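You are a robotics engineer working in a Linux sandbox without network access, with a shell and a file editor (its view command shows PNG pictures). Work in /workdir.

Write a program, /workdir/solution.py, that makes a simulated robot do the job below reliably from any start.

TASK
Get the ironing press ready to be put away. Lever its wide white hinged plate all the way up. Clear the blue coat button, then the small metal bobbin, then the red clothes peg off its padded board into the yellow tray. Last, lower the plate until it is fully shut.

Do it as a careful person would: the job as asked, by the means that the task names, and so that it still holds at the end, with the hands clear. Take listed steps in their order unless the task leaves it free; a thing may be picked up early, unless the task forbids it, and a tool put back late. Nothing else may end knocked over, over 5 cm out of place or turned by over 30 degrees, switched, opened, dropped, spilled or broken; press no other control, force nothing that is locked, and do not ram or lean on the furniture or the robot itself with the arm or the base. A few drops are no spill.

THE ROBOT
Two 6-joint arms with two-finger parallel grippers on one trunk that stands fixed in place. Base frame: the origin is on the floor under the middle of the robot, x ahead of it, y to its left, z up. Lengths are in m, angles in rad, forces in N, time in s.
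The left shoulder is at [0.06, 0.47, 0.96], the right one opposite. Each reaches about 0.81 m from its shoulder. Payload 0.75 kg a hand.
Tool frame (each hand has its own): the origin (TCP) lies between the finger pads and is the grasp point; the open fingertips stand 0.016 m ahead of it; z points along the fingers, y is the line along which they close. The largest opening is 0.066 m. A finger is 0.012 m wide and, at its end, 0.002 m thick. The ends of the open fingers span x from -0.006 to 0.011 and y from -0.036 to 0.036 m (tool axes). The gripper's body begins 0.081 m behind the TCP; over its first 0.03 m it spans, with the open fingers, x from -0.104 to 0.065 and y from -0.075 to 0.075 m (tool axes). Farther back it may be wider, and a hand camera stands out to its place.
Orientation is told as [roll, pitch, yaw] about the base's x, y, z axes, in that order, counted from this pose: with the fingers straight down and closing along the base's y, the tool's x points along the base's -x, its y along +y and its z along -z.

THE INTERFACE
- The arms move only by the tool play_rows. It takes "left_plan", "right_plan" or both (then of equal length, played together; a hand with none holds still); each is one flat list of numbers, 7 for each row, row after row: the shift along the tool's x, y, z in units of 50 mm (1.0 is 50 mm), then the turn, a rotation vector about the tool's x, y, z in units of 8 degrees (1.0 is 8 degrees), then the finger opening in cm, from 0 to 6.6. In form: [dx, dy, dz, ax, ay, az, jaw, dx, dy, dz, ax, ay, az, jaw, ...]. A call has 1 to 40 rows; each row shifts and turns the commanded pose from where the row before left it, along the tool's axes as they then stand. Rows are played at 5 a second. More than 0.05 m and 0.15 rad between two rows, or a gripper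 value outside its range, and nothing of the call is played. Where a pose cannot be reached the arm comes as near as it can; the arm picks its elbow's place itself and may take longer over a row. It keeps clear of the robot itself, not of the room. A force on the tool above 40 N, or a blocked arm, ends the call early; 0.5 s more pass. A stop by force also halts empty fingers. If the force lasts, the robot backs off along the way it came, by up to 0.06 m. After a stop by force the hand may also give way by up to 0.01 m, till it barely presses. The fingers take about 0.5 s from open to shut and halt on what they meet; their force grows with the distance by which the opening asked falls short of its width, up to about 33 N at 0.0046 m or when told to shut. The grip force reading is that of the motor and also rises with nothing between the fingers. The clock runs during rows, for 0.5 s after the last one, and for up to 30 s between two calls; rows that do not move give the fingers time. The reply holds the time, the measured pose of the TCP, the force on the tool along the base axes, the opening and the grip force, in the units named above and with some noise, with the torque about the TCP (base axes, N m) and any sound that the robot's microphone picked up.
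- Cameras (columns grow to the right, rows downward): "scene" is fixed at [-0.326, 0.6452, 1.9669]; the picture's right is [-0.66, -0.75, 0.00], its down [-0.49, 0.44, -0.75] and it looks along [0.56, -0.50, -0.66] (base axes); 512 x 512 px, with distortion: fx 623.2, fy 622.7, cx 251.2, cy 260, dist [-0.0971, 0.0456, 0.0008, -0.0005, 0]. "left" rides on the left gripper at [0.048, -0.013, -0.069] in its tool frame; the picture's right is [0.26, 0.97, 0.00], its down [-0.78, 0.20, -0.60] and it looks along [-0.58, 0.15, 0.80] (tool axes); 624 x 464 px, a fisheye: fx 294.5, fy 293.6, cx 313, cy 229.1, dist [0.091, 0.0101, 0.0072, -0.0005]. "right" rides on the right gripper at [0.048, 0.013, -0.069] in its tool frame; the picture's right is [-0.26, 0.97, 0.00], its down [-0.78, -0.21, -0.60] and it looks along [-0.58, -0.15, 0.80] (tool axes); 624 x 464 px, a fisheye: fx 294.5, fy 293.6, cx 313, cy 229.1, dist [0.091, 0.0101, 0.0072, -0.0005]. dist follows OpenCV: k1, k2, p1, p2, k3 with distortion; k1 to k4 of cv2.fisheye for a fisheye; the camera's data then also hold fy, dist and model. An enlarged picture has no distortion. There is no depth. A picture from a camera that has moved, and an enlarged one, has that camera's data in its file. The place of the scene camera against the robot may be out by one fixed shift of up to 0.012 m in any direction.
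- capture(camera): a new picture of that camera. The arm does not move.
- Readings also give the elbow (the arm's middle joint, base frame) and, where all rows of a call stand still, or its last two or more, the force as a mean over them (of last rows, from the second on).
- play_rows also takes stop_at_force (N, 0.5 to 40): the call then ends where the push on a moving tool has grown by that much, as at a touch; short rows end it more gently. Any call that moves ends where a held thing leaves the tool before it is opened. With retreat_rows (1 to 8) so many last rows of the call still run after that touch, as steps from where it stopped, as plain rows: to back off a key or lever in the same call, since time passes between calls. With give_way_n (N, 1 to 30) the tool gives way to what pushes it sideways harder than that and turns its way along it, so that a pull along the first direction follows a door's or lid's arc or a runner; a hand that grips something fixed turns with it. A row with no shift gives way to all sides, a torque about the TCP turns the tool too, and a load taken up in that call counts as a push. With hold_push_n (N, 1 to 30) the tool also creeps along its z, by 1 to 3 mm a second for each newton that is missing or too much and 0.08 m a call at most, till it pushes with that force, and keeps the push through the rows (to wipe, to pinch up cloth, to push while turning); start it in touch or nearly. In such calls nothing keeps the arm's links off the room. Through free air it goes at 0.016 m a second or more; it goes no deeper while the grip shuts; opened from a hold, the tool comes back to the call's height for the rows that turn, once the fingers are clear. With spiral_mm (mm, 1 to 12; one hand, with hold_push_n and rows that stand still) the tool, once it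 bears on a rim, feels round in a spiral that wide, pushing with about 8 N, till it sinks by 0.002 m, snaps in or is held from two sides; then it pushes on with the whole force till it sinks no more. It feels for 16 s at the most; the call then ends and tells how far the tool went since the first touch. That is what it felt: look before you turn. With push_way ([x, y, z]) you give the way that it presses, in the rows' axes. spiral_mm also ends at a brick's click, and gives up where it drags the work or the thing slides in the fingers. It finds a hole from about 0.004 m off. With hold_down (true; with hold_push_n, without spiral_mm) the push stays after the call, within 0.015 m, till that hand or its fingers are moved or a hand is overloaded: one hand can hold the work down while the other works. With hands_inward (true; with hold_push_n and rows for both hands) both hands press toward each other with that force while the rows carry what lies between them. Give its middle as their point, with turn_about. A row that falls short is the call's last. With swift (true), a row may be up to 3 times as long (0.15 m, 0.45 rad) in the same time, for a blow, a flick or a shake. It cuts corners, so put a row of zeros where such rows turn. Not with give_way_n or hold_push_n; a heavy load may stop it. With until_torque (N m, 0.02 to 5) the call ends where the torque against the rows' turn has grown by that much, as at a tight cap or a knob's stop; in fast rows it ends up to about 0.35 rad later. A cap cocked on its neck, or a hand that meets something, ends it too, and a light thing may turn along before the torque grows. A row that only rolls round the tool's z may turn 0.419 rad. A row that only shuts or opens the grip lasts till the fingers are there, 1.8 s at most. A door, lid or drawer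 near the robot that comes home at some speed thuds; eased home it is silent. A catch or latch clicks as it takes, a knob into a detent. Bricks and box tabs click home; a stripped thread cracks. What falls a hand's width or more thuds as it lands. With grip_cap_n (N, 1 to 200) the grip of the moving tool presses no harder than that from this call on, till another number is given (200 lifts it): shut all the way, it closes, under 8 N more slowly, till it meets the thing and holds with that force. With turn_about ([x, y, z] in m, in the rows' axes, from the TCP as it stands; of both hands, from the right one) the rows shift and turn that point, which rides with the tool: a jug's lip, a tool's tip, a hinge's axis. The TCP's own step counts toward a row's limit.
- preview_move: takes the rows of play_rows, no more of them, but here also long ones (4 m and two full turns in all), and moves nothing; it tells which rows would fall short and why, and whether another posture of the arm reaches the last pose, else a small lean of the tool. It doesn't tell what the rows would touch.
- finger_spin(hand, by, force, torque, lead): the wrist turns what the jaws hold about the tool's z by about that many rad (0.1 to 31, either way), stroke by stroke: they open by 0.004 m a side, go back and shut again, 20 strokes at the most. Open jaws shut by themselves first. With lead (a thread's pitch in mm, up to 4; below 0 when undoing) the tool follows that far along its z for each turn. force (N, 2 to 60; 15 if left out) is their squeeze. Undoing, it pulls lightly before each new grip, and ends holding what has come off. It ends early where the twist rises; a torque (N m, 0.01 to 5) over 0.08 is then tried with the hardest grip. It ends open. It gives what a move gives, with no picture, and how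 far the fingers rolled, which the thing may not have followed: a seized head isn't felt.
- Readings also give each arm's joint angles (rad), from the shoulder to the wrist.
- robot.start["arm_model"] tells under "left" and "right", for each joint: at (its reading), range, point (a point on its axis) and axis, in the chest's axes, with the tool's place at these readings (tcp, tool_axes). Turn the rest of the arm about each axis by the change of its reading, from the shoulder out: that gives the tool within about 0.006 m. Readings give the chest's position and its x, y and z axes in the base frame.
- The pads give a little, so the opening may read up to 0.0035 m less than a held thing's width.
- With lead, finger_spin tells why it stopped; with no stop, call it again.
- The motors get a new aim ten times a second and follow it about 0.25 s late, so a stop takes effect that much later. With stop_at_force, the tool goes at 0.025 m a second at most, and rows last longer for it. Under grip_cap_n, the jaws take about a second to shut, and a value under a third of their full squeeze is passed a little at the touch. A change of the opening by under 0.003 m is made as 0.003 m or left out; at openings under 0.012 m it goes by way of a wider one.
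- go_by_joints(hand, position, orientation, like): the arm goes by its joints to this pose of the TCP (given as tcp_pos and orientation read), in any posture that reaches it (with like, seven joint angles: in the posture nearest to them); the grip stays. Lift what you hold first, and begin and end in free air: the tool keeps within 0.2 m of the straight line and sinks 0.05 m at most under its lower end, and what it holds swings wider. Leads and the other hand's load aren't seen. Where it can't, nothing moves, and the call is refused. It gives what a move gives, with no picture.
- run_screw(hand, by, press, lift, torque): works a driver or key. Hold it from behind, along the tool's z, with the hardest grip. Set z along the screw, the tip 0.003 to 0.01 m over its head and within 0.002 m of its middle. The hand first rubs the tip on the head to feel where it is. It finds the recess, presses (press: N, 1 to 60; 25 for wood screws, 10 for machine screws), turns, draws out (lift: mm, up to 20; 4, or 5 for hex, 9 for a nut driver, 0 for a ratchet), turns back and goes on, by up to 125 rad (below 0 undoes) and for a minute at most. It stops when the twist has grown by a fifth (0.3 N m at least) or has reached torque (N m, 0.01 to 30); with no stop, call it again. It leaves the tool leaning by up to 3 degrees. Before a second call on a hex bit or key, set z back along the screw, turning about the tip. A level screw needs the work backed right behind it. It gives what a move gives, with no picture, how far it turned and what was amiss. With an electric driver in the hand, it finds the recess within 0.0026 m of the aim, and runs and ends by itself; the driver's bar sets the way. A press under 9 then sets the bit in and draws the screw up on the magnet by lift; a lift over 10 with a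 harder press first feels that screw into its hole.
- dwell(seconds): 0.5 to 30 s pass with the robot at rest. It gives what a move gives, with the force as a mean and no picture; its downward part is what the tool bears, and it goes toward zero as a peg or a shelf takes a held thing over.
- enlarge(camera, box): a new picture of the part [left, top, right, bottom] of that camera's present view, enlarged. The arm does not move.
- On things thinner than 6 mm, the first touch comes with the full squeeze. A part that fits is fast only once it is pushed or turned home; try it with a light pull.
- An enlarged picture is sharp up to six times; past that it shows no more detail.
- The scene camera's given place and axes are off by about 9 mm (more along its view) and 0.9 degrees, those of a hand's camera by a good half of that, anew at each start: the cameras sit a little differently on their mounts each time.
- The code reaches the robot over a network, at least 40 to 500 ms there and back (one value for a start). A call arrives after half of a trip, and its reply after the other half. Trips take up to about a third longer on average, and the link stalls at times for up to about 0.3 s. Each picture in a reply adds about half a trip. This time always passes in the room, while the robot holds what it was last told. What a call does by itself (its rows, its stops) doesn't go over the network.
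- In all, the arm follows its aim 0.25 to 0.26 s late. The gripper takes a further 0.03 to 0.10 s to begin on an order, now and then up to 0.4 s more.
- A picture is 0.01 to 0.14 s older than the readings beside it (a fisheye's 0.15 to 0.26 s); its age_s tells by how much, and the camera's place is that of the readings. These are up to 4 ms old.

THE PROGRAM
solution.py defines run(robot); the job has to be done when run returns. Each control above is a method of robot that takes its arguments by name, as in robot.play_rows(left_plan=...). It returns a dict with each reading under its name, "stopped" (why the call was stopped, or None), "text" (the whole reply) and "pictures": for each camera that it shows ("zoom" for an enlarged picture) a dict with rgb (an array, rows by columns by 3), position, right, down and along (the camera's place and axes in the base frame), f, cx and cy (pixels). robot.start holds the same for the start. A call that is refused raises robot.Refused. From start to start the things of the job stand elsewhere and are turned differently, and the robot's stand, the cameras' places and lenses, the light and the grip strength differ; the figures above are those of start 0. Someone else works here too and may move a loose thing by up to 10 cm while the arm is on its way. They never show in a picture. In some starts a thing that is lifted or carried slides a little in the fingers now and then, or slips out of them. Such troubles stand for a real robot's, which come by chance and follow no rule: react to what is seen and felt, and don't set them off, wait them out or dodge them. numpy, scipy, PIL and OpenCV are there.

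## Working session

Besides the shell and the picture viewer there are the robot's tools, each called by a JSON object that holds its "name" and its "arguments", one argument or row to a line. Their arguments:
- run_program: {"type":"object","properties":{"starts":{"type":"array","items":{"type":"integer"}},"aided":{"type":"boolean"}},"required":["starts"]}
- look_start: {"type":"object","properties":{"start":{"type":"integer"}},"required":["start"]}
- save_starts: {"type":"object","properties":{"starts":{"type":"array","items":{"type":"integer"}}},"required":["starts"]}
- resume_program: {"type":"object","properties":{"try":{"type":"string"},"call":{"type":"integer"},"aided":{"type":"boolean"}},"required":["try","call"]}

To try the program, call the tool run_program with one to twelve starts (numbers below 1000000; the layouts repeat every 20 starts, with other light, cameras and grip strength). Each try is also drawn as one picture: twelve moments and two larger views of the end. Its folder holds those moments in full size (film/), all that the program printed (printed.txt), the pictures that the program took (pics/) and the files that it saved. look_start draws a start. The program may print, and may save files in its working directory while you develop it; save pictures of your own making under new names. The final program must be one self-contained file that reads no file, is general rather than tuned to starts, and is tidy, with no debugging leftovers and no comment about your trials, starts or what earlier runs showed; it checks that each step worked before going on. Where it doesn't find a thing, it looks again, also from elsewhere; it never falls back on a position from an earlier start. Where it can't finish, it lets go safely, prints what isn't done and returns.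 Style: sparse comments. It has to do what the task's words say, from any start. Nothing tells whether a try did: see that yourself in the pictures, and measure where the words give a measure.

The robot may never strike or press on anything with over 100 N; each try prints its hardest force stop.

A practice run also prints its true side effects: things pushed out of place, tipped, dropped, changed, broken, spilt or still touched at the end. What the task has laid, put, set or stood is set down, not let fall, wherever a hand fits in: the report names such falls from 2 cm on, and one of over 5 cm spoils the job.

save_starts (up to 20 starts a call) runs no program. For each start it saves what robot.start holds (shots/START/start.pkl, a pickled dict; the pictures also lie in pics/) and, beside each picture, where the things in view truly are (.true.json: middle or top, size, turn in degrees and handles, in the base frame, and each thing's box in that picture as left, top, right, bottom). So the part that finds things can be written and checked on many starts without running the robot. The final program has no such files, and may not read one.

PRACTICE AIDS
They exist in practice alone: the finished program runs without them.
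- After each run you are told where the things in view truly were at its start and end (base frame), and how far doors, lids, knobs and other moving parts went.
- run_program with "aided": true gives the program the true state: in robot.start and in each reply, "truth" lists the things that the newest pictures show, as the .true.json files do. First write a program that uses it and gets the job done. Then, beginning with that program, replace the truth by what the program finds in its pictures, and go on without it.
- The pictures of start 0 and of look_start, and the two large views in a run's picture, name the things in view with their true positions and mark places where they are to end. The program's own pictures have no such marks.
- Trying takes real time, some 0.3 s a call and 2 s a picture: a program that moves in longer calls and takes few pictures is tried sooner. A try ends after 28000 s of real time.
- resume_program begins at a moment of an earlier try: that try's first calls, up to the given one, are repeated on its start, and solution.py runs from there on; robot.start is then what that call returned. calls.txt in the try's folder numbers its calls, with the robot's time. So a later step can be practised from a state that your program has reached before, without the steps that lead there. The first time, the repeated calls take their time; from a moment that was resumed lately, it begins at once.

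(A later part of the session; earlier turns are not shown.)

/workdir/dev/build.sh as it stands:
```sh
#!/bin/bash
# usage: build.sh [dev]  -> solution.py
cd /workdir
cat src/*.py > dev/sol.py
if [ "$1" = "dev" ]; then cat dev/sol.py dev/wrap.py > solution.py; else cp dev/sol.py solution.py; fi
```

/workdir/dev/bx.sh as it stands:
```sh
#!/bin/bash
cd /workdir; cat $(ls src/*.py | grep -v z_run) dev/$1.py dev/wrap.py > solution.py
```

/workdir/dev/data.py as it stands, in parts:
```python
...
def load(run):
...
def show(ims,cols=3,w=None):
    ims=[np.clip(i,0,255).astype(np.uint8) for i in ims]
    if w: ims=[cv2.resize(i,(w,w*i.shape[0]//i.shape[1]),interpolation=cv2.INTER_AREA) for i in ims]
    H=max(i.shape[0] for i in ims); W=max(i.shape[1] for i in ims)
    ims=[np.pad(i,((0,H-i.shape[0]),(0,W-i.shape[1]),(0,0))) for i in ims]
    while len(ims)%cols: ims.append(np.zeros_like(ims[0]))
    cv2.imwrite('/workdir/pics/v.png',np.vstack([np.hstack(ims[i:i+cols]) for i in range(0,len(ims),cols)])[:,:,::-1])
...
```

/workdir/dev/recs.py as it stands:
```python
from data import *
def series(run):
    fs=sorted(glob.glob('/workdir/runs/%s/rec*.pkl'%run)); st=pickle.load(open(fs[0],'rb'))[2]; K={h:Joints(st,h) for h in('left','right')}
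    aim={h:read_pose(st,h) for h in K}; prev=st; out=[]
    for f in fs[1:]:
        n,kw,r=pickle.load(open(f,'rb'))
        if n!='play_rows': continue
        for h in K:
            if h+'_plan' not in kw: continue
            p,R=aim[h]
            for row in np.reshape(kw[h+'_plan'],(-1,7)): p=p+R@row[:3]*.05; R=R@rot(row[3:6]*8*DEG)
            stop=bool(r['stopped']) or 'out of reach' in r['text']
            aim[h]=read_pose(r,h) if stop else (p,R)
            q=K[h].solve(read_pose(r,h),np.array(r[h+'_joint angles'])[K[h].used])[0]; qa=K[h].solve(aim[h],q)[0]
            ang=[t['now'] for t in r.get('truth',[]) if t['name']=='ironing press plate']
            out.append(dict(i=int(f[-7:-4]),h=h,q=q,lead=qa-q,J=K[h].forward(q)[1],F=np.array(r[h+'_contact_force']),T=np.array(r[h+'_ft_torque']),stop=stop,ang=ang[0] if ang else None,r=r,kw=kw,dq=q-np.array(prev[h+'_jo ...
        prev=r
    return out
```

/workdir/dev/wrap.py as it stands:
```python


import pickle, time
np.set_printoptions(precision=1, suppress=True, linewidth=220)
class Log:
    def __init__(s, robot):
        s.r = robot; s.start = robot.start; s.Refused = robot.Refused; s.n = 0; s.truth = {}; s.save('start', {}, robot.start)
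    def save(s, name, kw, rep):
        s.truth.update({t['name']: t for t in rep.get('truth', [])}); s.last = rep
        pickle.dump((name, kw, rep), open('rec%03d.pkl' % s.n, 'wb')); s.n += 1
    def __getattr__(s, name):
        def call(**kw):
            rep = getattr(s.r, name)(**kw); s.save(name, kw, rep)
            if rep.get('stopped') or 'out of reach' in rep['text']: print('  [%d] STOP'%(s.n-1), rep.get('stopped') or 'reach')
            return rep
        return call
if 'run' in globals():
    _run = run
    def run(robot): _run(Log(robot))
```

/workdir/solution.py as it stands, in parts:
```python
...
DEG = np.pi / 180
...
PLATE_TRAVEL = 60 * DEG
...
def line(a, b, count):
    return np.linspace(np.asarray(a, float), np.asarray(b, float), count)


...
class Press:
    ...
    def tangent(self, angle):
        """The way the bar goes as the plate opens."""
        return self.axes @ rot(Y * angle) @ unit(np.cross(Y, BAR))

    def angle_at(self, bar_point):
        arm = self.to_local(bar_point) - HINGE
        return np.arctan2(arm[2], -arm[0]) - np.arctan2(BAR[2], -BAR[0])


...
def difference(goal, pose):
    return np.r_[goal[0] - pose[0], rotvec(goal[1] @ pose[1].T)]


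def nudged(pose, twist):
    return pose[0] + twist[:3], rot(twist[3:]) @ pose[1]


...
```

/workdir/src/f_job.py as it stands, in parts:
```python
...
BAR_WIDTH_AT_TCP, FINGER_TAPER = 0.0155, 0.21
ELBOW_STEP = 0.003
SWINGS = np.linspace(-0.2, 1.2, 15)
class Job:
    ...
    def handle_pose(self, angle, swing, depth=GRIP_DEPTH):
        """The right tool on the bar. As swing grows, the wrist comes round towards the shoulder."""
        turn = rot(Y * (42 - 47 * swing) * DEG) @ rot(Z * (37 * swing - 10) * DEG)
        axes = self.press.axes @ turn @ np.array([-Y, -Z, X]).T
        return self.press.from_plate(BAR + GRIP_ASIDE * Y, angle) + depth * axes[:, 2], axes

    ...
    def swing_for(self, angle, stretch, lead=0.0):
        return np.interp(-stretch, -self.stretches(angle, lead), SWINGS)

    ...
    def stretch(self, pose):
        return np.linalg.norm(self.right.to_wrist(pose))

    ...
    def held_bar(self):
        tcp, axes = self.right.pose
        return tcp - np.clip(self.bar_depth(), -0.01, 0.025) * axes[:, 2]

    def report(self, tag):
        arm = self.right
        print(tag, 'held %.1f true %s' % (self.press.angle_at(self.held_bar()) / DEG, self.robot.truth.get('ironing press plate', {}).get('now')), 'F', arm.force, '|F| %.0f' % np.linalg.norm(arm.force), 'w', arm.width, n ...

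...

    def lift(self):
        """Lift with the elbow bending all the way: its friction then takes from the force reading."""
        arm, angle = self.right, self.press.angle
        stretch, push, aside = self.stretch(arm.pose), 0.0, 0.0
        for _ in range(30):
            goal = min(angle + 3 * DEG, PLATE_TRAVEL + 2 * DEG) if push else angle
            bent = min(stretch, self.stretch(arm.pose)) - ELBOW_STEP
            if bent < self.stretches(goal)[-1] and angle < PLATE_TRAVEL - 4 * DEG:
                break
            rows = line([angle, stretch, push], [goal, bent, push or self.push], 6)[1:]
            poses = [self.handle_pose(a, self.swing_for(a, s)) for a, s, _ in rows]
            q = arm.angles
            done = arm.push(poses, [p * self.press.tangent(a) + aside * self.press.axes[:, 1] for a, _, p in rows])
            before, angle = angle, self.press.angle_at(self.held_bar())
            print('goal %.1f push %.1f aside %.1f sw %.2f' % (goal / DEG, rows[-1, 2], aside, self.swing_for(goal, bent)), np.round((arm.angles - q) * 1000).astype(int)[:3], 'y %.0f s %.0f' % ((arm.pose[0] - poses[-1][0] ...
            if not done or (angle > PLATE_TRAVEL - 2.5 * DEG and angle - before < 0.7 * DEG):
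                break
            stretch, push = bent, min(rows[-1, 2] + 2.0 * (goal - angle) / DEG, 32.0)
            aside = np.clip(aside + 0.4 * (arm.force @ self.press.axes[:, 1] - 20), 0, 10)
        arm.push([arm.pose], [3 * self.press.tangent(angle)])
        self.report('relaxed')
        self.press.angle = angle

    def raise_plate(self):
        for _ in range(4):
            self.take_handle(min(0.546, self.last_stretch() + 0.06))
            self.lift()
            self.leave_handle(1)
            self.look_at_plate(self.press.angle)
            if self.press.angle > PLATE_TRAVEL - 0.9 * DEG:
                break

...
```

```bash
cd /workdir/dev; cat > t26.py <<'E'
from data import *
V=load('013_start10'); ks=[k for k in V if isinstance(k,int)]; print(ks)
show([V[k].rgb if hasattr(V[k],'rgb') else V[k].image for k in (ks[1],ks[2],ks[6])],cols=2)
E
cat ../src/b_view.py | head -70; python t26.py
```

```text
class View:
    """A hand camera's picture together with the tool pose it was taken from."""

    def __init__(self, picture, pose, opening, mount, error):
        self.picture, self.pose, self.opening = picture, pose, opening
        self.mount, self.error = mount.copy(), error.copy()
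        self.rgb = picture["rgb"].astype(np.float32)
        self.focal = np.array([picture["f"], picture.get("fy", picture["f"])])
        self.centre = np.array([picture["cx"], picture["cy"]])
        self.dist = picture["dist"] if picture.get("model") == "fisheye" else None
        u, _, vt = np.linalg.svd(np.array([picture[k] for k in ("right", "down", "along")]).T)
        self.seat = pose[1].T @ (np.array(picture["position"]) - pose[0]), pose[1].T @ u @ vt

    def camera_in_tool(self, mount=None):
        mount = self.mount if mount is None else mount
        return self.seat[0] + mount[:3], rot(mount[3:]) @ self.seat[1]

    def tool(self):
        return true_pose(self.pose, self.error)

    def camera(self, error=None):
        p, axes = true_pose(self.pose, self.error if error is None else error)
        place, turn = self.camera_in_tool()
        return p + axes @ place, axes @ turn

    def project(self, points, camera=None):
        place, axes = camera or self.camera()
        q = (np.asarray(points) - place) @ axes
        if self.dist is None:
            return q[..., :2] / np.maximum(q[..., 2:], 1e-6) * self.focal + self.centre
        radius = np.linalg.norm(q[..., :2], axis=-1, keepdims=True) + 1e-12
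        angle = np.minimum(np.arctan2(radius, q[..., 2:]), 1.5)
        return q[..., :2] / radius * self.bend(angle) * self.focal + self.centre

    def bend(self, angle):
        return angle * np.polyval([*self.dist[::-1], 1.0], angle ** 2)

    def rays(self, pixels):
        q = (np.asarray(pixels, float) - self.centre) / self.focal
        if self.dist is None:
            return unit(np.concatenate([q, np.ones_like(q[..., :1])], -1)) @ self.camera()[1].T
        angles = np.linspace(0, 1.5, 600)
        angle = np.interp(np.linalg.norm(q, axis=-1, keepdims=True), self.bend(angles), angles)
        return np.concatenate([unit(q) * np.sin(angle), np.cos(angle)], -1) @ self.camera()[1].T

    def on_level(self, pixels, height):
        place, rays = self.camera()[0], self.rays(pixels)
        return place + rays * (height - place[2]) / np.minimum(rays[..., 2:], -1e-3)

    def free(self):
        """Mask of the pixels that show neither the fingers nor the lens's dark corners."""
        height, width = self.rgb.shape[:2]
        mask = np.ones((height, width), np.float32)
        if self.dist is not None:
            v, u = np.mgrid[:height, :width]
            mask[np.hypot(u - self.centre[0], v - self.centre[1]) > 1.2 * self.focal[0]] = 0
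        for side in (-1, 1):
            hull = FINGER_HULL * [1, side, 1] + [0, side * self.opening / 2, 0]
            wires = np.concatenate([line(a, hull, 8).reshape(-1, 3) for a in hull[:, None] + 0 * hull])
            pixels = np.clip(self.project(wires, self.camera_in_tool()), -3000, 3000)
            cv2.fillConvexPoly(mask, cv2.convexHull(pixels.astype(np.int32)), 0)
        return cv2.erode(mask, np.ones((5, 5), np.uint8), borderValue=0)


FINGER_HULL = np.array([
    [TIP_NEAR, 0, TIP_Z], [TIP_FAR, 0, TIP_Z], [TIP_NEAR, 0.0015, TIP_Z],
    [-0.027, 0.006, -0.048], [0.0135, 0.029, -0.032], [0.022, 0.004, -0.048],
    [0.0, 0.05, -0.048], [-0.015, 0.02, -0.068], [0.02, 0.03, -0.068]])


[2, 4, 16, 26, 32, 52, 58, 65, 71, 78]
```

View /workdir/pics/v.png

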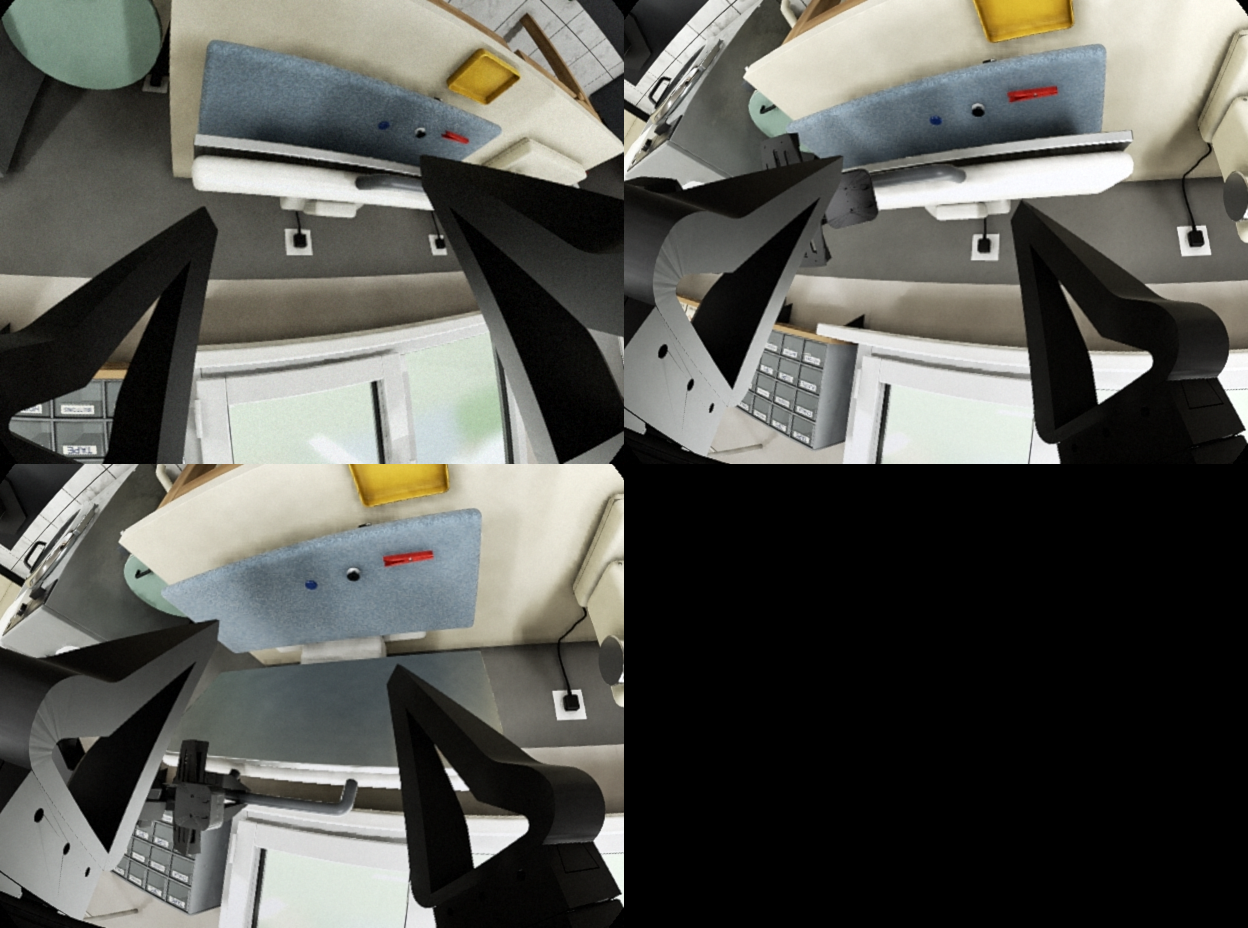

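```bash
cd /workdir; python - <<'E'
s=open('src/f_job.py').read()
a=s.index("    def lift(self"); b=s.index("    def raise_plate")
s=s[:a]+'''    def lift(self):
        """Lift with the elbow bending all the way: its friction then takes from the force reading."""
        arm, angle, swing = self.right, self.press.angle, self.swing
        push, aside, stalls = 0.0, 0.0, 0
        for _ in range(30):
            goal = angle + np.clip(PLATE_TRAVEL + 1 * DEG - angle, 1.5 * DEG, 3 * DEG) if push else angle
            nominal = self.handle_pose(angle, swing)
            further = self.swing_for(goal, self.stretch(nominal) - ELBOW_STEP)
            if further > (1.0 if angle < PLATE_TRAVEL - 4 * DEG else 1.15):
                break
            offset = np.clip(difference(arm.pose, nominal), -SLACK, SLACK)
            rows = line([angle, swing, push], [goal, further, push or self.push], 6)[1:]
            q = arm.angles
            done = arm.push([nudged(self.handle_pose(a, s), offset) for a, s, _ in rows],
                            [p * self.press.tangent(a) + aside * self.press.axes[:, 1] for a, _, p in rows])
            before, angle = angle, self.press.angle_at(self.held_bar())
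            print('goal %.1f push %.1f aside %.1f sw %.2f' % (goal / DEG, rows[-1, 2], aside, further), np.round((arm.angles - q) * 1000).astype(int)[:3], np.round(offset * 1000).astype(int), end=' '); self.report('')
            stalls = stalls + 1 if push and angle - before < 0.5 * DEG else 0
            if not done or (stalls >= 2 and angle > PLATE_TRAVEL - 3 * DEG):
                break
            if angle - before > 2 * DEG:
                self.push = push
            push = min(rows[-1, 2] + 1.5 * (goal - angle) / DEG, 32.0)
            swing = self.swing_for(angle, self.stretch(nominal) - ELBOW_STEP)
            aside = np.clip(aside + 0.4 * (arm.force @ self.press.axes[:, 1] - 20), 0, 8)
        arm.push([arm.pose], [3 * self.press.tangent(angle)])
        self.report('relaxed')
        self.press.angle = angle
        return stalls >= 2

'''+s[b:]
s=s.replace("ELBOW_STEP = 0.003","ELBOW_STEP, SLACK = 0.0025, np.array([0.02, 0.015, 0.02, 0.12, 0.12, 0.12])")
s=s.replace('''            self.lift()
''','''            stopped = self.lift()
''').replace("if self.press.angle > PLATE_TRAVEL - 0.9 * DEG:","if self.press.angle > PLATE_TRAVEL - (2.0 if stopped else 0.3) * DEG:")
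s=s.replace("self.robot.truth.get('ironing press plate', {}).get('now')), 'F', arm.force, '|F| %.0f' % np.linalg.norm(arm.force), 'w', arm.width, np.round(arm.angles, 2).tolist()[1:5])","self.robot.truth.get('ironing press plate', {}).get('now')), 'F', np.round(arm.force).astype(int), 'w', arm.width, '%.2f' % arm.angles[2])")
open('src/f_job.py','w').write(s)
E
sed -i 's/^if .run. in globals():/import builtins, sys\n_p = builtins.print\n_f = open("log.txt", "w")\ndef print(*a, **k): _p(*a, **k, file=_f, flush=True)\n&/' dev/wrap.py; bash dev/bx.sh x1; tail -12 solution.py
```

```text
        def call(**kw):
            rep = getattr(s.r, name)(**kw); s.save(name, kw, rep)
            if rep.get('stopped') or 'out of reach' in rep['text']: print('  [%d] STOP'%(s.n-1), rep.get('stopped') or 'reach')
            return rep
        return call
import builtins, sys
_p = builtins.print
_f = open("log.txt", "w")
def print(*a, **k): _p(*a, **k, file=_f, flush=True)
if 'run' in globals():
    _run = run
    def run(robot): _run(Log(robot))
```

{"name": "run_program", "arguments": {
  "starts": [10,3,5],
  "aided": true
}}

```text
start 10: the program ran to its end; ended at 143 s after 71 calls; force stops 1, the hardest at 40 N; side effects: none; picture: runs/014_start10/film.png
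truly, at the start (base frame, m): ironing press plate middle [0.59, 0.01, 0.998], turned to 25.0 degrees (shut 0.0, open 60.0); coat button middle [0.52, 0.03, 0.887], turned 90.0 degrees; battery tray middle [0.39, 0.21, 0.811], turned 90.0 degrees; empty bobbin middle [0.51, 0.11, 0.891], turned 90.0 degrees; clothes peg middle [0.495, 0.2, 0.89], turned 90.0 degrees; sewing machine stitch dial middle [0.548, 0.58, 1.0], turned to 0.0 degrees (shut 0.0, open 180.0); sewing machine handwheel middle [0.62, 0.518, 1.02], turned to 0.0 degrees (shut 0.0, open 360.0); red thread spool middle [0.64, 0.58, 1.106], turned 90.0 degrees; sewing machine run switch middle [0.547, 0.58, 0.905], turned to -0.0 degrees (shut 0.0, open 50.0); bobbin winder spindle middle [0.63, 0.7, 1.083], turned to 0.0 degrees (shut 0.0, open 360.0)
truly, at the end (base frame, m): ironing press plate middle [0.648, 0.01, 1.086], turned to 59.9 degrees (shut 0.0, open 60.0); coat button middle [0.52, 0.03, 0.887], turned 90.0 degrees; battery tray middle [0.39, 0.21, 0.811], turned 90.0 degrees; empty bobbin middle [0.51, 0.11, 0.891], turned 90.0 degrees; clothes peg middle [0.495, 0.2, 0.89], turned 90.0 degrees; ironing press heating shoe middle [0.619, 0.01, 1.076], turned to 1.2 degrees (shut -2.0, open 2.0)
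truly, parts that move: ironing press plate turns from 0 (shut) to 60 (open) degrees: 25 at the start, 23.7 to 60 on the way, 59.9 at the end; sewing machine stitch dial turns from 0 (shut) to 180 (open) degrees: 0 at the start, 0 to 0 on the way, 0 at the end; sewing machine handwheel turns from 0 (shut) to 360 (open) degrees: 0 at the start, 0 to 0 on the way, 0 at the end; sewing machine run switch turns from 0 (shut) to 50 (open) degrees: -0 at the start, -0 to -0 on the way, -0 at the end; bobbin winder spindle turns from 0 (shut) to 360 (open) degrees: 0 at the start, 0 to 0 on the way, 0 at the end; ironing press heating shoe turns from -2 (shut) to 2 (open) degrees: 0.7 at the start, 0.5 to 1.3 on the way, 1.2 at the end; right sewing drawer slides from 0 (shut) to 320 (open) mm: 0 at the start, 0 to 0 on the way, 0 at the end

start 3: the program ran to its end; ended at 104 s after 62 calls; force stops 0; side effects: none; picture: runs/014_start3/film.png
truly, at the start (base frame, m): ironing press plate middle [0.59, -0.04, 0.998], turned to 25.0 degrees (shut 0.0, open 60.0); coat button middle [0.52, -0.02, 0.887], turned 90.0 degrees; battery tray middle [0.369, 0.118, 0.811], turned -87.0 degrees; empty bobbin middle [0.51, 0.06, 0.891], turned 90.0 degrees; clothes peg middle [0.495, 0.15, 0.89], turned 90.0 degrees; sewing machine stitch dial middle [0.548, 0.53, 1.0], turned to 0.0 degrees (shut 0.0, open 180.0); red thread spool middle [0.64, 0.53, 1.106], turned 90.0 degrees; sewing machine handwheel middle [0.62, 0.468, 1.02], turned to 0.0 degrees (shut 0.0, open 360.0); sewing machine run switch middle [0.547, 0.53, 0.905], turned to -0.0 degrees (shut 0.0, open 50.0); bobbin winder spindle middle [0.63, 0.65, 1.083], turned to 0.0 degrees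 (shut 0.0, open 360.0); sewing machine middle [0.595, 0.71, 0.97], turned -90.0 degrees
truly, at the end (base frame, m): ironing press plate middle [0.648, -0.04, 1.086], turned to 59.9 degrees (shut 0.0, open 60.0); coat button middle [0.52, -0.02, 0.887], turned 90.0 degrees; battery tray middle [0.369, 0.118, 0.811], turned -87.0 degrees; empty bobbin middle [0.51, 0.06, 0.891], turned 90.0 degrees; clothes peg middle [0.495, 0.15, 0.89], turned 90.0 degrees; ironing press heating shoe middle [0.619, -0.04, 1.076], turned to 1.2 degrees (shut -2.0, open 2.0)
truly, parts that move: ironing press plate turns from 0 (shut) to 60 (open) degrees: 25 at the start, 22.8 to 60 on the way, 59.9 at the end; sewing machine stitch dial turns from 0 (shut) to 180 (open) degrees: 0 at the start, 0 to 0 on the way, 0 at the end; sewing machine handwheel turns from 0 (shut) to 360 (open) degrees: 0 at the start, 0 to 0 on the way, 0 at the end; sewing machine run switch turns from 0 (shut) to 50 (open) degrees: -0 at the start, -0 to -0 on the way, -0 at the end; bobbin winder spindle turns from 0 (shut) to 360 (open) degrees: 0 at the start, 0 to 0 on the way, 0 at the end; ironing press heating shoe turns from -2 (shut) to 2 (open) degrees: 0.7 at the start, 0.5 to 1.2 on the way, 1.2 at the end; right sewing drawer slides from 0 (shut) to 320 (open) mm: 0 at the start, 0 to 0 on the way, 0 at the end

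start 5: the program ran to its end; ended at 80 s after 47 calls; force stops 0; side effects: none; picture: runs/014_start5/film.png
truly, at the start (base frame, m): ironing press plate middle [0.59, -0.09, 0.998], turned to 25.0 degrees (shut 0.0, open 60.0); coat button middle [0.52, -0.07, 0.887], turned 90.0 degrees; battery tray middle [0.374, 0.211, 0.811], turned -88.0 degrees; empty bobbin middle [0.51, 0.01, 0.891], turned 90.0 degrees; clothes peg middle [0.495, 0.1, 0.89], turned 90.0 degrees; sewing machine stitch dial middle [0.548, 0.48, 1.0], turned to 0.0 degrees (shut 0.0, open 180.0); red thread spool middle [0.64, 0.48, 1.106], turned 90.0 degrees; sewing machine handwheel middle [0.62, 0.418, 1.02], turned to 0.0 degrees (shut 0.0, open 360.0); sewing machine run switch middle [0.547, 0.48, 0.905], turned to -0.0 degrees (shut 0.0, open 50.0); bobbin winder spindle middle [0.63, 0.6, 1.083], turned to 0.0 degrees (shut 0.0, open 360.0); sewing machine winder switch middle [0.62, 0.66, 1.093], turned to -0.0 degrees (shut 0.0, open 50.0); sewing machine middle [0.595, 0.66, 0.97], turned -90.0 degrees
truly, at the end (base frame, m): ironing press plate middle [0.648, -0.09, 1.086], turned to 60.0 degrees (shut 0.0, open 60.0); coat button middle [0.52, -0.07, 0.887], turned 90.0 degrees; battery tray middle [0.374, 0.211, 0.811], turned -88.0 degrees; empty bobbin middle [0.51, 0.01, 0.891], turned 90.0 degrees; clothes peg middle [0.495, 0.1, 0.89], turned 90.0 degrees; ironing press heating shoe middle [0.619, -0.09, 1.076], turned to 1.2 degrees (shut -2.0, open 2.0)
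truly, parts that move: ironing press plate turns from 0 (shut) to 60 (open) degrees: 25 at the start, 23.6 to 60 on the way, 60 at the end; sewing machine stitch dial turns from 0 (shut) to 180 (open) degrees: 0 at the start, 0 to 0 on the way, 0 at the end; sewing machine handwheel turns from 0 (shut) to 360 (open) degrees: 0 at the start, 0 to 0 on the way, 0 at the end; sewing machine run switch turns from 0 (shut) to 50 (open) degrees: -0 at the start, -0 to -0 on the way, -0 at the end; bobbin winder spindle turns from 0 (shut) to 360 (open) degrees: 0 at the start, 0 to 0 on the way, 0 at the end; sewing machine winder switch turns from 0 (shut) to 50 (open) degrees: -0 at the start, -0 to -0 on the way, -0 at the end; ironing press heating shoe turns from -2 (shut) to 2 (open) degrees: 0.7 at the start, 0.5 to 1.2 on the way, 1.2 at the end; right sewing drawer slides from 0 (shut) to 320 (open) mm: 0 at the start, 0 to 0 on the way, 0 at the end
```

```bash
cd /workdir; for s in 10 3 5; do echo == $s; cut -c1-150 runs/014_start$s/log.txt | grep -v -e '^opened' -e '^left' -e shift | head -42; done
```

```text
== 10
grip 0.04 held 24.0 true 23.8 F [ -1 -10  -2] w 0.0171 1.09
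grip 0.04 held 24.2 true 23.7 F [1 7 6] w 0.0137 1.11
   look: expected 25.5 seen 24.6 true 23.7 score 1.19
goal 24.6 push 12.0 aside 0.0 sw 0.05 [ 0 -1  2] [  3  -3  -3  -1  13 -10]  held 24.6 true 23.7 F [-1 20  1] w 0.0137 1.11
goal 27.6 push 12.0 aside 0.0 sw 0.12 [ -2 -12  14] [  4  -3  -3  -1  21 -20]  held 25.5 true 24.6 F [-6 19 -6] w 0.0135 1.12
goal 28.5 push 15.1 aside 0.0 sw 0.15 [ -5 -19   2] [  5  -1  -4   1  22 -13]  held 27.9 true 26.9 F [-6 19 -6] w 0.0135 1.13
goal 30.9 push 16.1 aside 0.0 sw 0.20 [ -8 -19   0] [  5   0  -4   4  28 -20]  held 30.9 true 29.9 F [-3 21 -4] w 0.0131 1.13
goal 33.9 push 16.1 aside 0.5 sw 0.27 [-12 -18   1] [  5   1  -4   2  31 -27]  held 33.8 true 32.8 F [-4 20 -4] w 0.0129 1.13
goal 36.8 push 16.2 aside 0.6 sw 0.35 [-17 -16  -1] [  5   2  -4   1  35 -31]  held 37.0 true 36.0 F [ -8  11 -12] w 0.0127 1.12
goal 40.0 push 15.9 aside 0.0 sw 0.43 [-25 -11   1] [  6   3  -3   0  39 -39]  held 40.2 true 39.3 F [-1 22 -2] w 0.0122 1.13
goal 43.2 push 15.5 aside 0.8 sw 0.51 [-26  -3  -4] [  9   4  -4   0  39 -43]  held 43.1 true 42.2 F [-1 20 -2] w 0.0116 1.12
goal 46.1 push 15.7 aside 0.7 sw 0.59 [-33  -3   2] [ 12   5  -4  -2  38 -49]  held 46.0 true 45.0 F [ 0 21 -1] w 0.0108 1.12
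goal 49.0 push 15.8 aside 1.2 sw 0.68 [-39  -2   7] [ 16   6  -4   0  36 -51]  held 49.0 true 47.8 F [ 1 24  0] w 0.0101 1.13
goal 52.0 push 15.9 aside 2.7 sw 0.78 [-42   0   3] [ 20   7  -4   2  30 -49]  held 52.1 true 50.5 F [-8  7 -6] w 0.0097 1.13
goal 55.1 push 15.8 aside 0.0 sw 0.91 [-49   1  10] [ 20   9  -4   2  37 -47]  held 55.1 true 53.2 F [-6 13 -4] w 0.0093 1.14
relaxed held 55.1 true 53.2 F [-3 -1  1] w 0.0091 1.14
   look: expected 55.1 seen 50.9 true 51.0 score 1.57
grip 0.57 held 50.8 true 49.9 F [-1  1  1] w 0.0144 1.06
   look: expected 50.9 seen 49.3 true 49.9 score 1.40
goal 49.3 push 15.8 aside 0.0 sw 0.58 [-7  1 -2] [1 3 0 1 1 3]  held 49.9 true 50.4 F [-21 -10 -21] w 0.0143 1.06
goal 52.9 push 14.9 aside 0.0 sw 0.69 [-45   1  -4] [  1   3   0   9  14 -11]  held 53.4 true 53.8 F [-6 11 -2] w 0.0141 1.06
goal 56.4 push 14.2 aside 0.0 sw 0.82 [-50   3   5] [  3   2  -1  14  32 -21]  held 56.6 true 57.0 F [-9  7 -3] w 0.0137 1.06
goal 59.6 push 13.9 aside 0.0 sw 0.96 [-61   9  14] [  4   1  -1  20  46 -27]  held 59.8 true 60.0 F [-10   7  -1] w 0.0133 1.08
goal 61.3 push 13.6 aside 0.0 sw 1.08 [-42  14  17] [  6   1  -1  17  53 -31]  held 60.2 true 60.0 F [-19   2  -3] w 0.0112 1.09
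goal 61.7 push 15.3 aside 0.0 sw 1.14 [-42  21   2] [16  0 -1 30 26 -1]  held 62.2 true 60.0 F [-30   0  -3] w 0.012 1.10
relaxed held 61.8 true 60.0 F [-20  -5  -3] w 0.012 1.10
  [50] STOP reach
   look: expected 62.2 seen 59.3 true 59.8 score 1.46
grip 0.81 held 59.7 true 60.0 F [-2 -3 -3] w 0.0141 1.01
   look: expected 59.3 seen 59.6 true 60.0 score 0.91
goal 59.6 push 15.3 aside 0.0 sw 0.83 [-30   0  16] [  3  -9   0   8  23 -11]  held 59.9 true 60.0 F [-10  14  -1] w 0.0127 1.03
goal 61.4 push 14.9 aside 0.0 sw 0.91 [-37  18   2] [  9 -11  -2  33  34   7]  held 60.3 true 60.0 F [-27  10  -3] w 0.011 1.03
  [65] STOP stopped in row 3 (right hand): the force on the tool passed its limit at 40 N (the readings are from after the stop); the commanded pose i
goal 61.8 push 16.5 aside 0.0 sw 0.96 [-7  5 -3] [17 -4 -3 65 27 69]  held 60.2 true 60.0 F [-2  2  1] w 0.0108 1.03
relaxed held 60.2 true 60.0 F [0 2 0] w 0.0108 1.03
   look: expected 60.2 seen 59.4 true 59.9 score 1.45
== 3
grip -0.20 held 23.2 true 23.2 F [11 10  0] w 0.0174 1.08
grip -0.20 held 23.4 true 22.9 F [4 4 1] w 0.0142 1.11
   look: expected 25.2 seen 23.7 true 22.9 score 1.68
goal 23.7 push 12.0 aside 0.0 sw -0.19 [ 1 -3  7] [ 1 -3 -2 -2  6 -1]  held 23.7 true 22.8 F [ 4 17 -3] w 0.0142 1.12
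goal 26.7 push 12.0 aside 0.0 sw -0.11 [ -2 -16   4] [ 2 -3 -2 -5  9 -7]  held 25.1 true 24.2 F [ 0 18 -9] w 0.0143 1.12
goal 28.1 push 14.4 aside 0.0 sw -0.07 [ -4 -31   1] [  2  -3  -2  -6  16 -14]  held 28.2 true 27.3 F [ 2 20 -7] w 0.0144 1.13
goal 31.2 push 14.2 aside 0.0 sw 0.01 [ -7 -24  -2] [  1  -3  -1  -7  24 -27]  held 31.1 true 30.1 F [ -6  11 -11] w 0.0145 1.12
goal 34.1 push 14.5 aside 0.0 sw 0.08 [-12 -26  -2] [  0  -4   0  -9  33 -39]  held 34.6 true 33.6 F [ 3 24 -1] w 0.0146 1.12
goal 37.6 push 13.7 aside 1.4 sw 0.17 [-15 -24   3] [  0  -4   0 -17  45 -47]  held 38.0 true 37.0 F [ 3 21  0] w 0.0146 1.12
goal 41.0 push 13.1 aside 1.6 sw 0.26 [-18 -17   0] [ -1  -5   0 -25  53 -54]  held 41.0 true 40.0 F [-2 13 -5] w 0.0145 1.12
goal 44.0 push 13.1 aside 0.0 sw 0.34 [-23 -14   1] [ -1  -5   0 -32  64 -61]  held 44.2 true 43.3 F [-3 13 -5] w 0.0144 1.13
goal 47.2 push 12.7 aside 0.0 sw 0.44 [-29 -13   7] [  0  -6   0 -41  73 -70]  held 47.5 true 46.5 F [ 2 20  2] w 0.0143 1.13
goal 50.5 push 12.3 aside 0.1 sw 0.54 [-33 -10  11] [  0  -7   0 -46  81 -79]  held 50.5 true 49.5 F [ 2 17  0] w 0.014 1.14
goal 53.5 push 12.2 aside 0.0 sw 0.64 [-41  -6  12] [  2  -8   0 -50  88 -87]  held 53.8 true 52.6 F [ 5 20  3] w 0.0137 1.16
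goal 56.8 push 11.9 aside 0.0 sw 0.77 [-48  -3  17] [  4  -8  -1 -52  97 -97]  held 57.0 true 55.6 F [ 3 14 -1] w 0.0134 1.17
goal 60.0 push 11.6 aside 0.0 sw 0.92 [-60  -3  34] [   5  -10   -1  -53  109 -110]  held 60.1 true 58.3 F [ 5 17  3] w 0.0131 1.21
goal 61.6 push 11.5 aside 0.0 sw 1.05 [-46   0  31] [   7  -10    0  -55  118 -117]  held 61.7 true 59.7 F [ 2 13  0] w 0.0128 1.24
relaxed held 61.7 true 59.7 F [-12  -8  -6] w 0.0128 1.24
   look: expected 61.7 seen 58.3 true 59.7 score 1.48
grip 0.58 held 60.6 true 59.1 F [0 2 7] w 0.0179 1.02
grip 0.58 held 59.8 true 58.6 F [0 0 5] w 0.013 0.96
grip 0.58 held 58.8 true 57.7 F [2 0 0] w 0.0138 1.00
   look: expected 58.3 seen 56.7 true 57.7 score 1.47
goal 56.7 push 11.6 aside 0.0 sw 0.59 [-5 -4 14] [ 4  3 -1 -5  4  6]  held 56.9 true 57.8 F [ 7 20  7] w 0.0138 1.01
goal 59.9 push 11.2 aside 0.0 sw 0.71 [-43   0  22] [ 4  3 -2 -4  7  3]  held 59.4 true 60.0 F [-7  4 -1] w 0.0136 1.04
goal 61.0 push 12.0 aside 0.0 sw 0.77 [-23   3  19] [ 6  3 -3 -7  7  9]  held 59.7 true 60.0 F [-15  -1  -8] w 0.0123 1.06
goal 61.2 push 13.9 aside 0.0 sw 0.79 [-27   8  18] [ 12   5  -4 -10 -11  36]  held 60.0 true 60.0 F [-9  3 -5] w 0.0109 1.07
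relaxed held 59.9 true 60.0 F [-5 -5 -4] w 0.0107 1.07
   look: expected 60.0 seen 58.8 true 59.9 score 1.50
== 5
grip -0.20 held 24.2 true 23.6 F [ 3 -1 -1] w 0.0154 1.29
   look: expected 25.4 seen 24.4 true 23.6 score 1.57
goal 24.4 push 12.0 aside 0.0 sw -0.19 [1 0 2] [ -2  -1   3 -15   7  -6]  held 24.4 true 23.6 F [ 0  9 -1] w 0.0154 1.30
goal 27.4 push 12.0 aside 0.0 sw -0.11 [ -2 -22   5] [ -2  -1   2 -17  11 -14]  held 26.1 true 25.4 F [-1 17 -4] w 0.0157 1.30
goal 29.1 push 13.9 aside 0.0 sw -0.06 [ -3 -28   7] [ -1   0   3 -13  14 -18]  held 28.5 true 27.8 F [ 1 18 -5] w 0.0157 1.31
goal 31.5 push 14.8 aside 0.0 sw 0.00 [ -6 -24   1] [ -1   0   2  -9  18 -24]  held 31.3 true 30.5 F [-4 14 -8] w 0.0154 1.31
goal 34.3 push 15.2 aside 0.0 sw 0.08 [ -8 -21  -2] [ -1   1   2 -10  26 -37]  held 34.4 true 33.6 F [-2 16 -5] w 0.0154 1.31
goal 37.4 push 15.1 aside 0.0 sw 0.16 [-15 -23   2] [ -1   1   1  -8  29 -54]  held 37.7 true 36.8 F [ 0 19 -1] w 0.0154 1.31
goal 40.7 push 14.6 aside 0.0 sw 0.25 [-18 -17   2] [ -1   1   1  -6  37 -67]  held 41.0 true 40.1 F [-3 15 -2] w 0.0151 1.31
goal 44.0 push 14.1 aside 0.0 sw 0.34 [-25 -17   8] [  0   1   0 -13  43 -77]  held 44.3 true 43.4 F [ 1 19  1] w 0.0151 1.32
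goal 47.3 push 13.6 aside 0.0 sw 0.44 [-29 -10   6] [  0   1  -1 -12  51 -86]  held 47.7 true 46.7 F [ 1 17  0] w 0.0148 1.32
goal 50.7 push 13.1 aside 0.0 sw 0.55 [-35  -7  11] [   1    0   -2  -13   58 -102]  held 50.9 true 49.7 F [ 2 17  3] w 0.0145 1.34
goal 53.9 push 12.7 aside 0.0 sw 0.66 [-42  -3  21] [   3    0   -3   -9   64 -117]  held 53.6 true 52.1 F [ 1 16  0] w 0.0136 1.36
goal 56.6 push 13.2 aside 0.0 sw 0.77 [-49  -1  19] [   7    0   -4   -2   63 -119]  held 56.8 true 54.8 F [ 1 14  0] w 0.0133 1.38
goal 59.8 push 12.9 aside 0.0 sw 0.94 [-67   0  42] [   9   -1   -5    4   74 -120]  held 59.4 true 56.5 F [-2 10 -1] w 0.0122 1.42
goal 61.0 push 13.6 aside 0.0 sw 1.05 [-47   1  36] [  14    0   -4   17   63 -110]  held 60.9 true 57.4 F [-8  8  0] w 0.0119 1.45
relaxed held 60.9 true 57.5 F [-6 -1 -2] w 0.0119 1.45
   look: expected 60.9 seen 58.4 true 57.4 score 1.65
grip 0.51 held 58.8 true 57.5 F [-2  4  4] w 0.0151 1.14
   look: expected 58.4 seen 58.4 true 57.5 score 1.55
goal 58.4 push 12.9 aside 0.0 sw 0.53 [-8  1  3] [-2  0  1 10 23 -8]  held 59.1 true 58.1 F [ 4 14  3] w 0.0151 1.14
goal 61.0 push 11.9 aside 0.0 sw 0.62 [-29   1   9] [ -2   0   0  17  35 -23]  held 61.2 true 60.0 F [-5 10 -1] w 0.0151 1.15
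goal 62.7 push 11.5 aside 0.0 sw 0.69 [-27   4  25] [ -2   0   0  21  48 -33]  held 61.5 true 60.0 F [-8  5  1] w 0.0133 1.18
goal 63.0 push 13.3 aside 0.0 sw 0.72 [-27   9  17] [ 7  1 -3 22 30 -8]  held 62.0 true 60.0 F [-14   0  -4] w 0.0116 1.19
relaxed held 61.8 true 60.0 F [-18 -13  -7] w 0.0113 1.19
   look: expected 62.0 seen 61.0 true 60.0 score 1.53
```

```bash
cd /workdir; cd dev; python - <<'E'
from recs import *
for e in series('014_start10'):
    if 47<=e['i']<=53: print(e['i'],e['h'],np.round(e['q'],2).tolist(),e['r']['text'][:200] if e['stop'] else '')
E
cat ../src/c_press.py; sed -n 70,160p ../src/b_view.py
```

```text
47 right [0.77, 0.39, 1.09, -1.44, 0.28, -0.15] 
48 right [0.73, 0.41, 1.1, -1.95, 0.16, 0.33] 
49 right [0.73, 0.41, 1.1, -1.89, 0.16, 0.28] 
50 right [0.75, 0.41, 1.1, -1.87, 0.16, 0.28] t: 99.6
left_tcp_pos: [0.2502, 0.195, 1.1971]
left_orientation: [0.011, -0.521, -0.62]
left_contact_force: [-0.2, 0.1, -0.8]
left_mean force: [-0.31, 0.63, 0.07]
left_ft_torque: [0.02, -0.02, -0.03]
l
51 right [0.73, 0.38, 1.12, -1.9, 0.11, 0.33] 
52 right [0.73, 0.14, 1.5, -2.51, 0.22, 0.94] 
53 right [0.83, -0.54, 1.69, -0.07, 1.37, 0.17] 
def search_press(views):
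    """Coarse pose of the board: a bluish oblong with less blue before it and at both ends."""
    step, w = 0.008, BOARD_Y
    strips = [(0, 0.04, -w, w), (0, 0.1, -w, 0.04 - w), (0, 0.1, w - 0.04, w),
              (-0.05, -0.01, -w, w), (0, 0.1, -w - 0.04, -w), (0, 0.1, w, w + 0.04)]
    layers = [np.dstack([np.clip(blueness(v.rgb), -0.25, 0.3), np.ones(v.rgb.shape[:2])]) * v.free()[..., None]
              for v in views]
    grid = np.stack(np.meshgrid(np.arange(0.0, 1.0, step), np.arange(-0.9, 0.9, step), [0.0], indexing="ij"), -1)[:, :, 0]
    best = (0.4, None)
    for height in np.arange(0.74, 1.02, 0.02):
        for yaw in np.arange(-24, 25, 6) * DEG:
            points = Press(Z * height, yaw).to_base(grid)
            score = 0
            for view, layer in zip(views, layers):
                sums = cv2.integral(sample(layer, view.project(points)))
                means = np.array([strip_mean(sums, np.round(np.array(strip) / step).astype(int)) for strip in strips])
                score = score + np.tanh(np.nan_to_num(means[:3] - means[3:]) / 0.15).mean(0) / len(views)
            i = np.unravel_index(score.argmax(), score.shape)
            if score[i] > best[0]:
                best = (score[i], Press(points[i] + rot(Z * yaw) @ X * BOARD_X, yaw))
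    return best[1]


def strip_mean(sums, strip):
    """Mean of the seen values in a box of these offsets around every cell of an integral image."""
    rows, columns = (np.clip(np.arange(n - 1) + ends[:, None], 0, n - 1)
                     for n, ends in zip(sums.shape, strip.reshape(2, 2)))
    band = sums[rows[1]] - sums[rows[0]]
    total, seen = np.moveaxis(band[:, columns[1]] - band[:, columns[0]], -1, 0)
    return np.where(seen > 0.25 * np.prod(strip[1::2] - strip[::2]), total / np.maximum(seen, 1), np.nan)


def hidden_by_plate(press, eye, points):
    """Which points the shoe and its hood hide, or nearly hide, from the eye."""
    a, b = press.to_plate(eye, press.angle), press.to_plate(points, press.angle)
    along = np.where(abs(b - a) < 1e-9, 1e-9, b - a)
    low, high = (PLATE_LOW - 0.008 - a) / along, (PLATE_HIGH + 0.008 - a) / along
    enter, leave = np.minimum(low, high).max(-1), np.maximum(low, high).min(-1)
    return (enter < leave) & (enter < 1) & (leave > 0)


def board_outline(press, eye):
    """Points and normals of the rounded board's silhouette, in the press's frame."""
    seen_from = press.to_local(eye)
    x, y = BOARD_X - BOARD_ROUND, BOARD_Y - BOARD_ROUND
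    points, normals = [], []
    for a, b, out, count in (([-x, -y, 0], [-x, y, 0], -X, 60), ([-x, y, 0], [x, y, 0], Y, 40),
                             ([-x, -y, 0], [x, -y, 0], -Y, 40), ([x, -y, 0], [x, y, 0], X, 40)):
        core = line(a, b, count + 4)[2:-2] - BOARD_ROUND * Z
        if (seen_from - core[0]) @ out > BOARD_ROUND:
            core[:, 2] = BOARD_ROUND - BOARD_THICK
        normal = unit(np.cross(np.subtract(b, a), core - seen_from))
        normal *= np.sign(normal @ out)[:, None]
        points.append(core + BOARD_ROUND * normal)
        normals.append(normal)
    return np.concatenate(points), np.concatenate(normals)


def leaves_board(inside, outside):
    return (blueness(inside) - blueness(outside) > 0.06) & (grey(outside) > 0.5 * grey(inside))


def board_edges(view, press, reach, free):
    eye = view.camera()[0]
    points, normals = board_outline(press, eye)
    pixels, across, good = find_edges(view, press.to_base(points), normals @ press.axes.T, reach, leaves_board, free=free)
    return points, (pixels, across, good & ~hidden_by_plate(press, eye, press.to_base(points)))


def fit_press(views, press):
    """Fit the board's pose and each view's tool error; return the press and the edge points that agree."""
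    masks = [view.free() for view in views]
    prior = np.concatenate([press.origin, [press.yaw]] + [view.error for view in views])
    spread = np.concatenate([[0.05, 0.05, 0.05, 0.2]] + [TOOL_ERROR] * len(views))
    x = prior
    for reach, scale in ((30, 8), (16, 3), (8, 1), (4, 0.6)):
        found = [board_edges(view, press, reach, mask) for view, mask in zip(views, masks)]

        def residuals(x):
            trial = Press(x[:3], x[3])
            return np.concatenate([misfit(view, trial.to_base(points), edges, view.camera(error))
                                   for view, (points, edges), error in zip(views, found, x[4:].reshape(-1, 6))])
        x = solve(residuals, x, prior, spread, scale)
        press = Press(x[:3], x[3], press.angle)
        for view, error in zip(views, x[4:].reshape(-1, 6)):
            view.error = error
    return press, np.sum(abs(residuals(x)) < 1)


def refit_error(view, press, trust=1.0):
    """Refine a view's tool error on the board's outline; return the edge points that agree."""
    prior, free = view.error, view.free()
    for reach, scale in ((20, 6), (8, 2), (4, 0.7)):
        points, edges = board_edges(view, press, reach, free)

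        def residuals(error):
            return misfit(view, press.to_base(points), edges, view.camera(error))
        view.error = solve(residuals, view.error, prior, TOOL_ERROR / trust, scale)
    return np.sum(abs(residuals(view.error)) < 1)


def plate_angle(views, press, low, high):
    """The plate's angle between two bounds, or None: its light front against what lies below it."""
    angles = np.arange(low, high, 0.1 * DEG)
    heights = np.array([-0.018, -0.011, -0.004, 0.004, 0.028, 0.036]) + PLATE_LOW[2] + SHOE_DROOP
    front = np.stack(np.broadcast_arrays(PLATE_LOW[0], np.linspace(-0.27, 0.27, 40), heights[:, None]), -1)
    board = press.to_base(np.stack(np.meshgrid(np.linspace(-0.12, 0.12, 13), np.linspace(-0.25, 0.25, 9), [0]), -1).reshape(-1, 3))
    total, weight = 0, 1e-6
    for view in views:
        free, light = view.free(), np.log(grey(view.rgb) + 20)
        pixels = view.project([press.from_plate(front, angle) for angle in angles])
        seen = (sample(free, pixels) > 0.99).all(1)
        lights = sample(cv2.GaussianBlur(light, (0, 0), 0.8), pixels)
        below, strip, hood = lights[:, :3].max(1), lights[:, 3], lights[:, 4:].min(1)
        fits = np.tanh(2 * (strip - below)) + np.tanh(2 * (hood - below))
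        pixels = view.project(board)
        bare = sample(blueness(cv2.blur(view.rgb, (5, 5))), pixels)
        covered = (bare < np.percentile(bare, 80) - 0.15) & (sample(free, pixels) > 0.99)
        eye = view.camera()[0]
        wrong = [np.mean(covered & ~hidden_by_plate(Press(press.origin, press.yaw, a), eye, board)) for a in angles]
        total = total + (seen * (fits - 4 * np.array(wrong)[:, None])).sum(1)
        weight = weight + np.maximum(seen.sum(1), 8)
    score = total / weight
    plate_angle.score = score
    return angles[score.argmax()] if score.max() > 0.4 else None



def sample(image, pixels):
    pixels = np.asarray(pixels, np.float32)
    flat = pixels.reshape(-1, pixels.shape[-2], 2)
    values = cv2.remap(image, flat[..., 0], flat[..., 1], cv2.INTER_LINEAR)
    return values.reshape(pixels.shape[:-1] + image.shape[2:])


def blueness(rgb):
    return np.log((rgb[..., 2] + 8) / (rgb[..., 0] + 8))


def grey(rgb):
    return rgb.mean(-1)


def find_edges(view, points, normals, reach, accept, camera=None, free=None, side=3.0):
    """Search across an expected outline; return the edge pixels, their normals and which count."""
    pixels = view.project(points, camera)
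    across = unit(view.project(points + 1e-4 * normals, camera) - pixels)
    along = across[:, ::-1] * [1, -1]
    steps = np.arange(-reach - side, reach + side + 0.1, 0.5)
    track = pixels[:, None] + steps[:, None] * across[:, None]
    colours = np.mean([sample(view.rgb, track + k * along[:, None]) for k in (-2, -1, 0, 1, 2)], 0)
    colours = cv2.GaussianBlur(colours, (7, 1), 1.0)
    n = int(2 * side)
    inside, outside = colours[:, :-2 * n], colours[:, 2 * n:]
    slope = (colours[:, n + 1:1 - n] - colours[:, n - 1:-1 - n]) * unit(outside - inside)
    score = np.maximum(slope.sum(-1), 0) * accept(inside, outside)
    visible = sample(np.ones(view.rgb.shape[:2], np.float32) if free is None else free, track) > 0.99
    score *= visible[:, :-2 * n] & visible[:, 2 * n:]
    rows = np.arange(len(points))
    best = np.clip((score * (1 - 0.3 * (steps[n:-n] / reach) ** 2)).argmax(1), 1, score.shape[1] - 2)
    before, peak, after = (score[rows, best + k] for k in (-1, 0, 1))
    good = (peak > 3) & (before > 0) & (after > 0) & (peak >= np.maximum(before, after))
    shift = 0.25 * (before - after) / np.minimum(before - 2 * peak + after, -1e-6)
    offset = steps[n:-n][best] + np.clip(shift, -0.25, 0.25)
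    return pixels + offset[:, None] * across, across, good


def misfit(view, points, edges, camera):
    pixels, across, good = edges
    return ((view.project(points, camera) - pixels) * across).sum(1)[good]


def solve(residuals, guess, prior, spread, scale):
    """Least squares on softened pixel residuals with a Gaussian prior."""
    def total(x):
        r = residuals(x) / scale
        return np.r_[np.sign(r) * np.sqrt(np.log1p(r * r)) * 0.6, (x - prior) / spread]
    return least_squares(total, guess, x_scale=spread, max_nfev=25).x


def finger_outline(opening):
    points, normals = [], []
    for side in (-1, 1):
        flip, shift = np.array([1, side, 1]), Y * side * opening / 2
        near, far = np.array([TIP_NEAR, 0, TIP_Z]), np.array([TIP_FAR, 0, TIP_Z])
        inner, outer = np.array([-0.382, 0.098, -1]), np.array([0.124, 0.584, -1])
        for a, b in ((near - 0.002 * X, far + 0.002 * X),
                     (far + 0.002 * inner, far + 0.02 * inner),
                     (near + 0.0015 * Y + 0.002 * outer, near + 0.0015 * Y + 0.018 * outer)):
            points.append(line(a, b, 10) * flip + shift)
            normals.append(np.tile(unit((b - a) * flip), (10, 1)))
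    return np.concatenate(points), np.concatenate(normals)


def fit_mount(views):
    """Where the camera truly sits on its gripper, from the outlines of the fingertips."""
    def against_light(inside, outside):
        return (grey(inside) < 110) & (grey(outside) > 1.25 * grey(inside) + 15)

    mount, outlines = np.zeros(6), []
    for view in views:
        points, directions = finger_outline(view.opening)
        normals = unit(np.cross(directions, points - view.seat[0]))
        cores = np.array([0.002, 0.004, 0.0]) + Y * view.opening / 2
        cores = cores * np.stack([np.ones(len(points)), np.sign(points[:, 1]), np.ones(len(points))], 1)
        outlines.append((points, normals * np.sign(((points - cores) * normals).sum(1))[:, None]))
    spread = np.r_[[0.004] * 3, [0.3 * DEG] * 3]
    for reach, scale in ((24, 6), (12, 2), (5, 0.8), (3, 0.5)):
        edges = [find_edges(v, *o, reach * v.focal[0] / 300, against_light, v.camera_in_tool(mount))
                 for v, o in zip(views, outlines)]

        def residuals(m):
            return np.concatenate([misfit(v, o[0], e, v.camera_in_tool(m))
                                   for v, o, e in zip(views, outlines, edges)])
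        mount = solve(residuals, mount, 0, spread, scale)
    return mount, np.sum(abs(residuals(mount)) < 1)
```

```bash
cd /workdir/dev; python - <<'E'
from recs import *
for e in series('014_start10'):
    if e['i']==50: print([l for l in e['r']['text'].split('\n') if not l.startswith(('left_','right_','chest'))])
ims=[]
for run in ('010_start10','010_start7','009_start3'):
    V=load(run); ks=[k for k in V if isinstance(k,int)]
    for k in ks[-2:]:
        print(run,k,V[k].hand,V[k].truth.get('ironing press plate',{}).get('now')); ims.append(V[k].rgb)
show(ims[:4],cols=2)
E
```

```text
['t: 99.6', "right hand out of reach, approached as far as the arm can: row 1 (row 1: the arm can't take that pose from this posture; short by 0.0 m and 0.052 rad)", "right joints allow a turn about the tool's z of: [2.793, -3.316]"]
010_start10 99 left 2.6
010_start10 100 right 2.6
010_start7 99 left 2.6
010_start7 100 right 2.6
009_start3 56 left 2.6
009_start3 62 left 2.6
```

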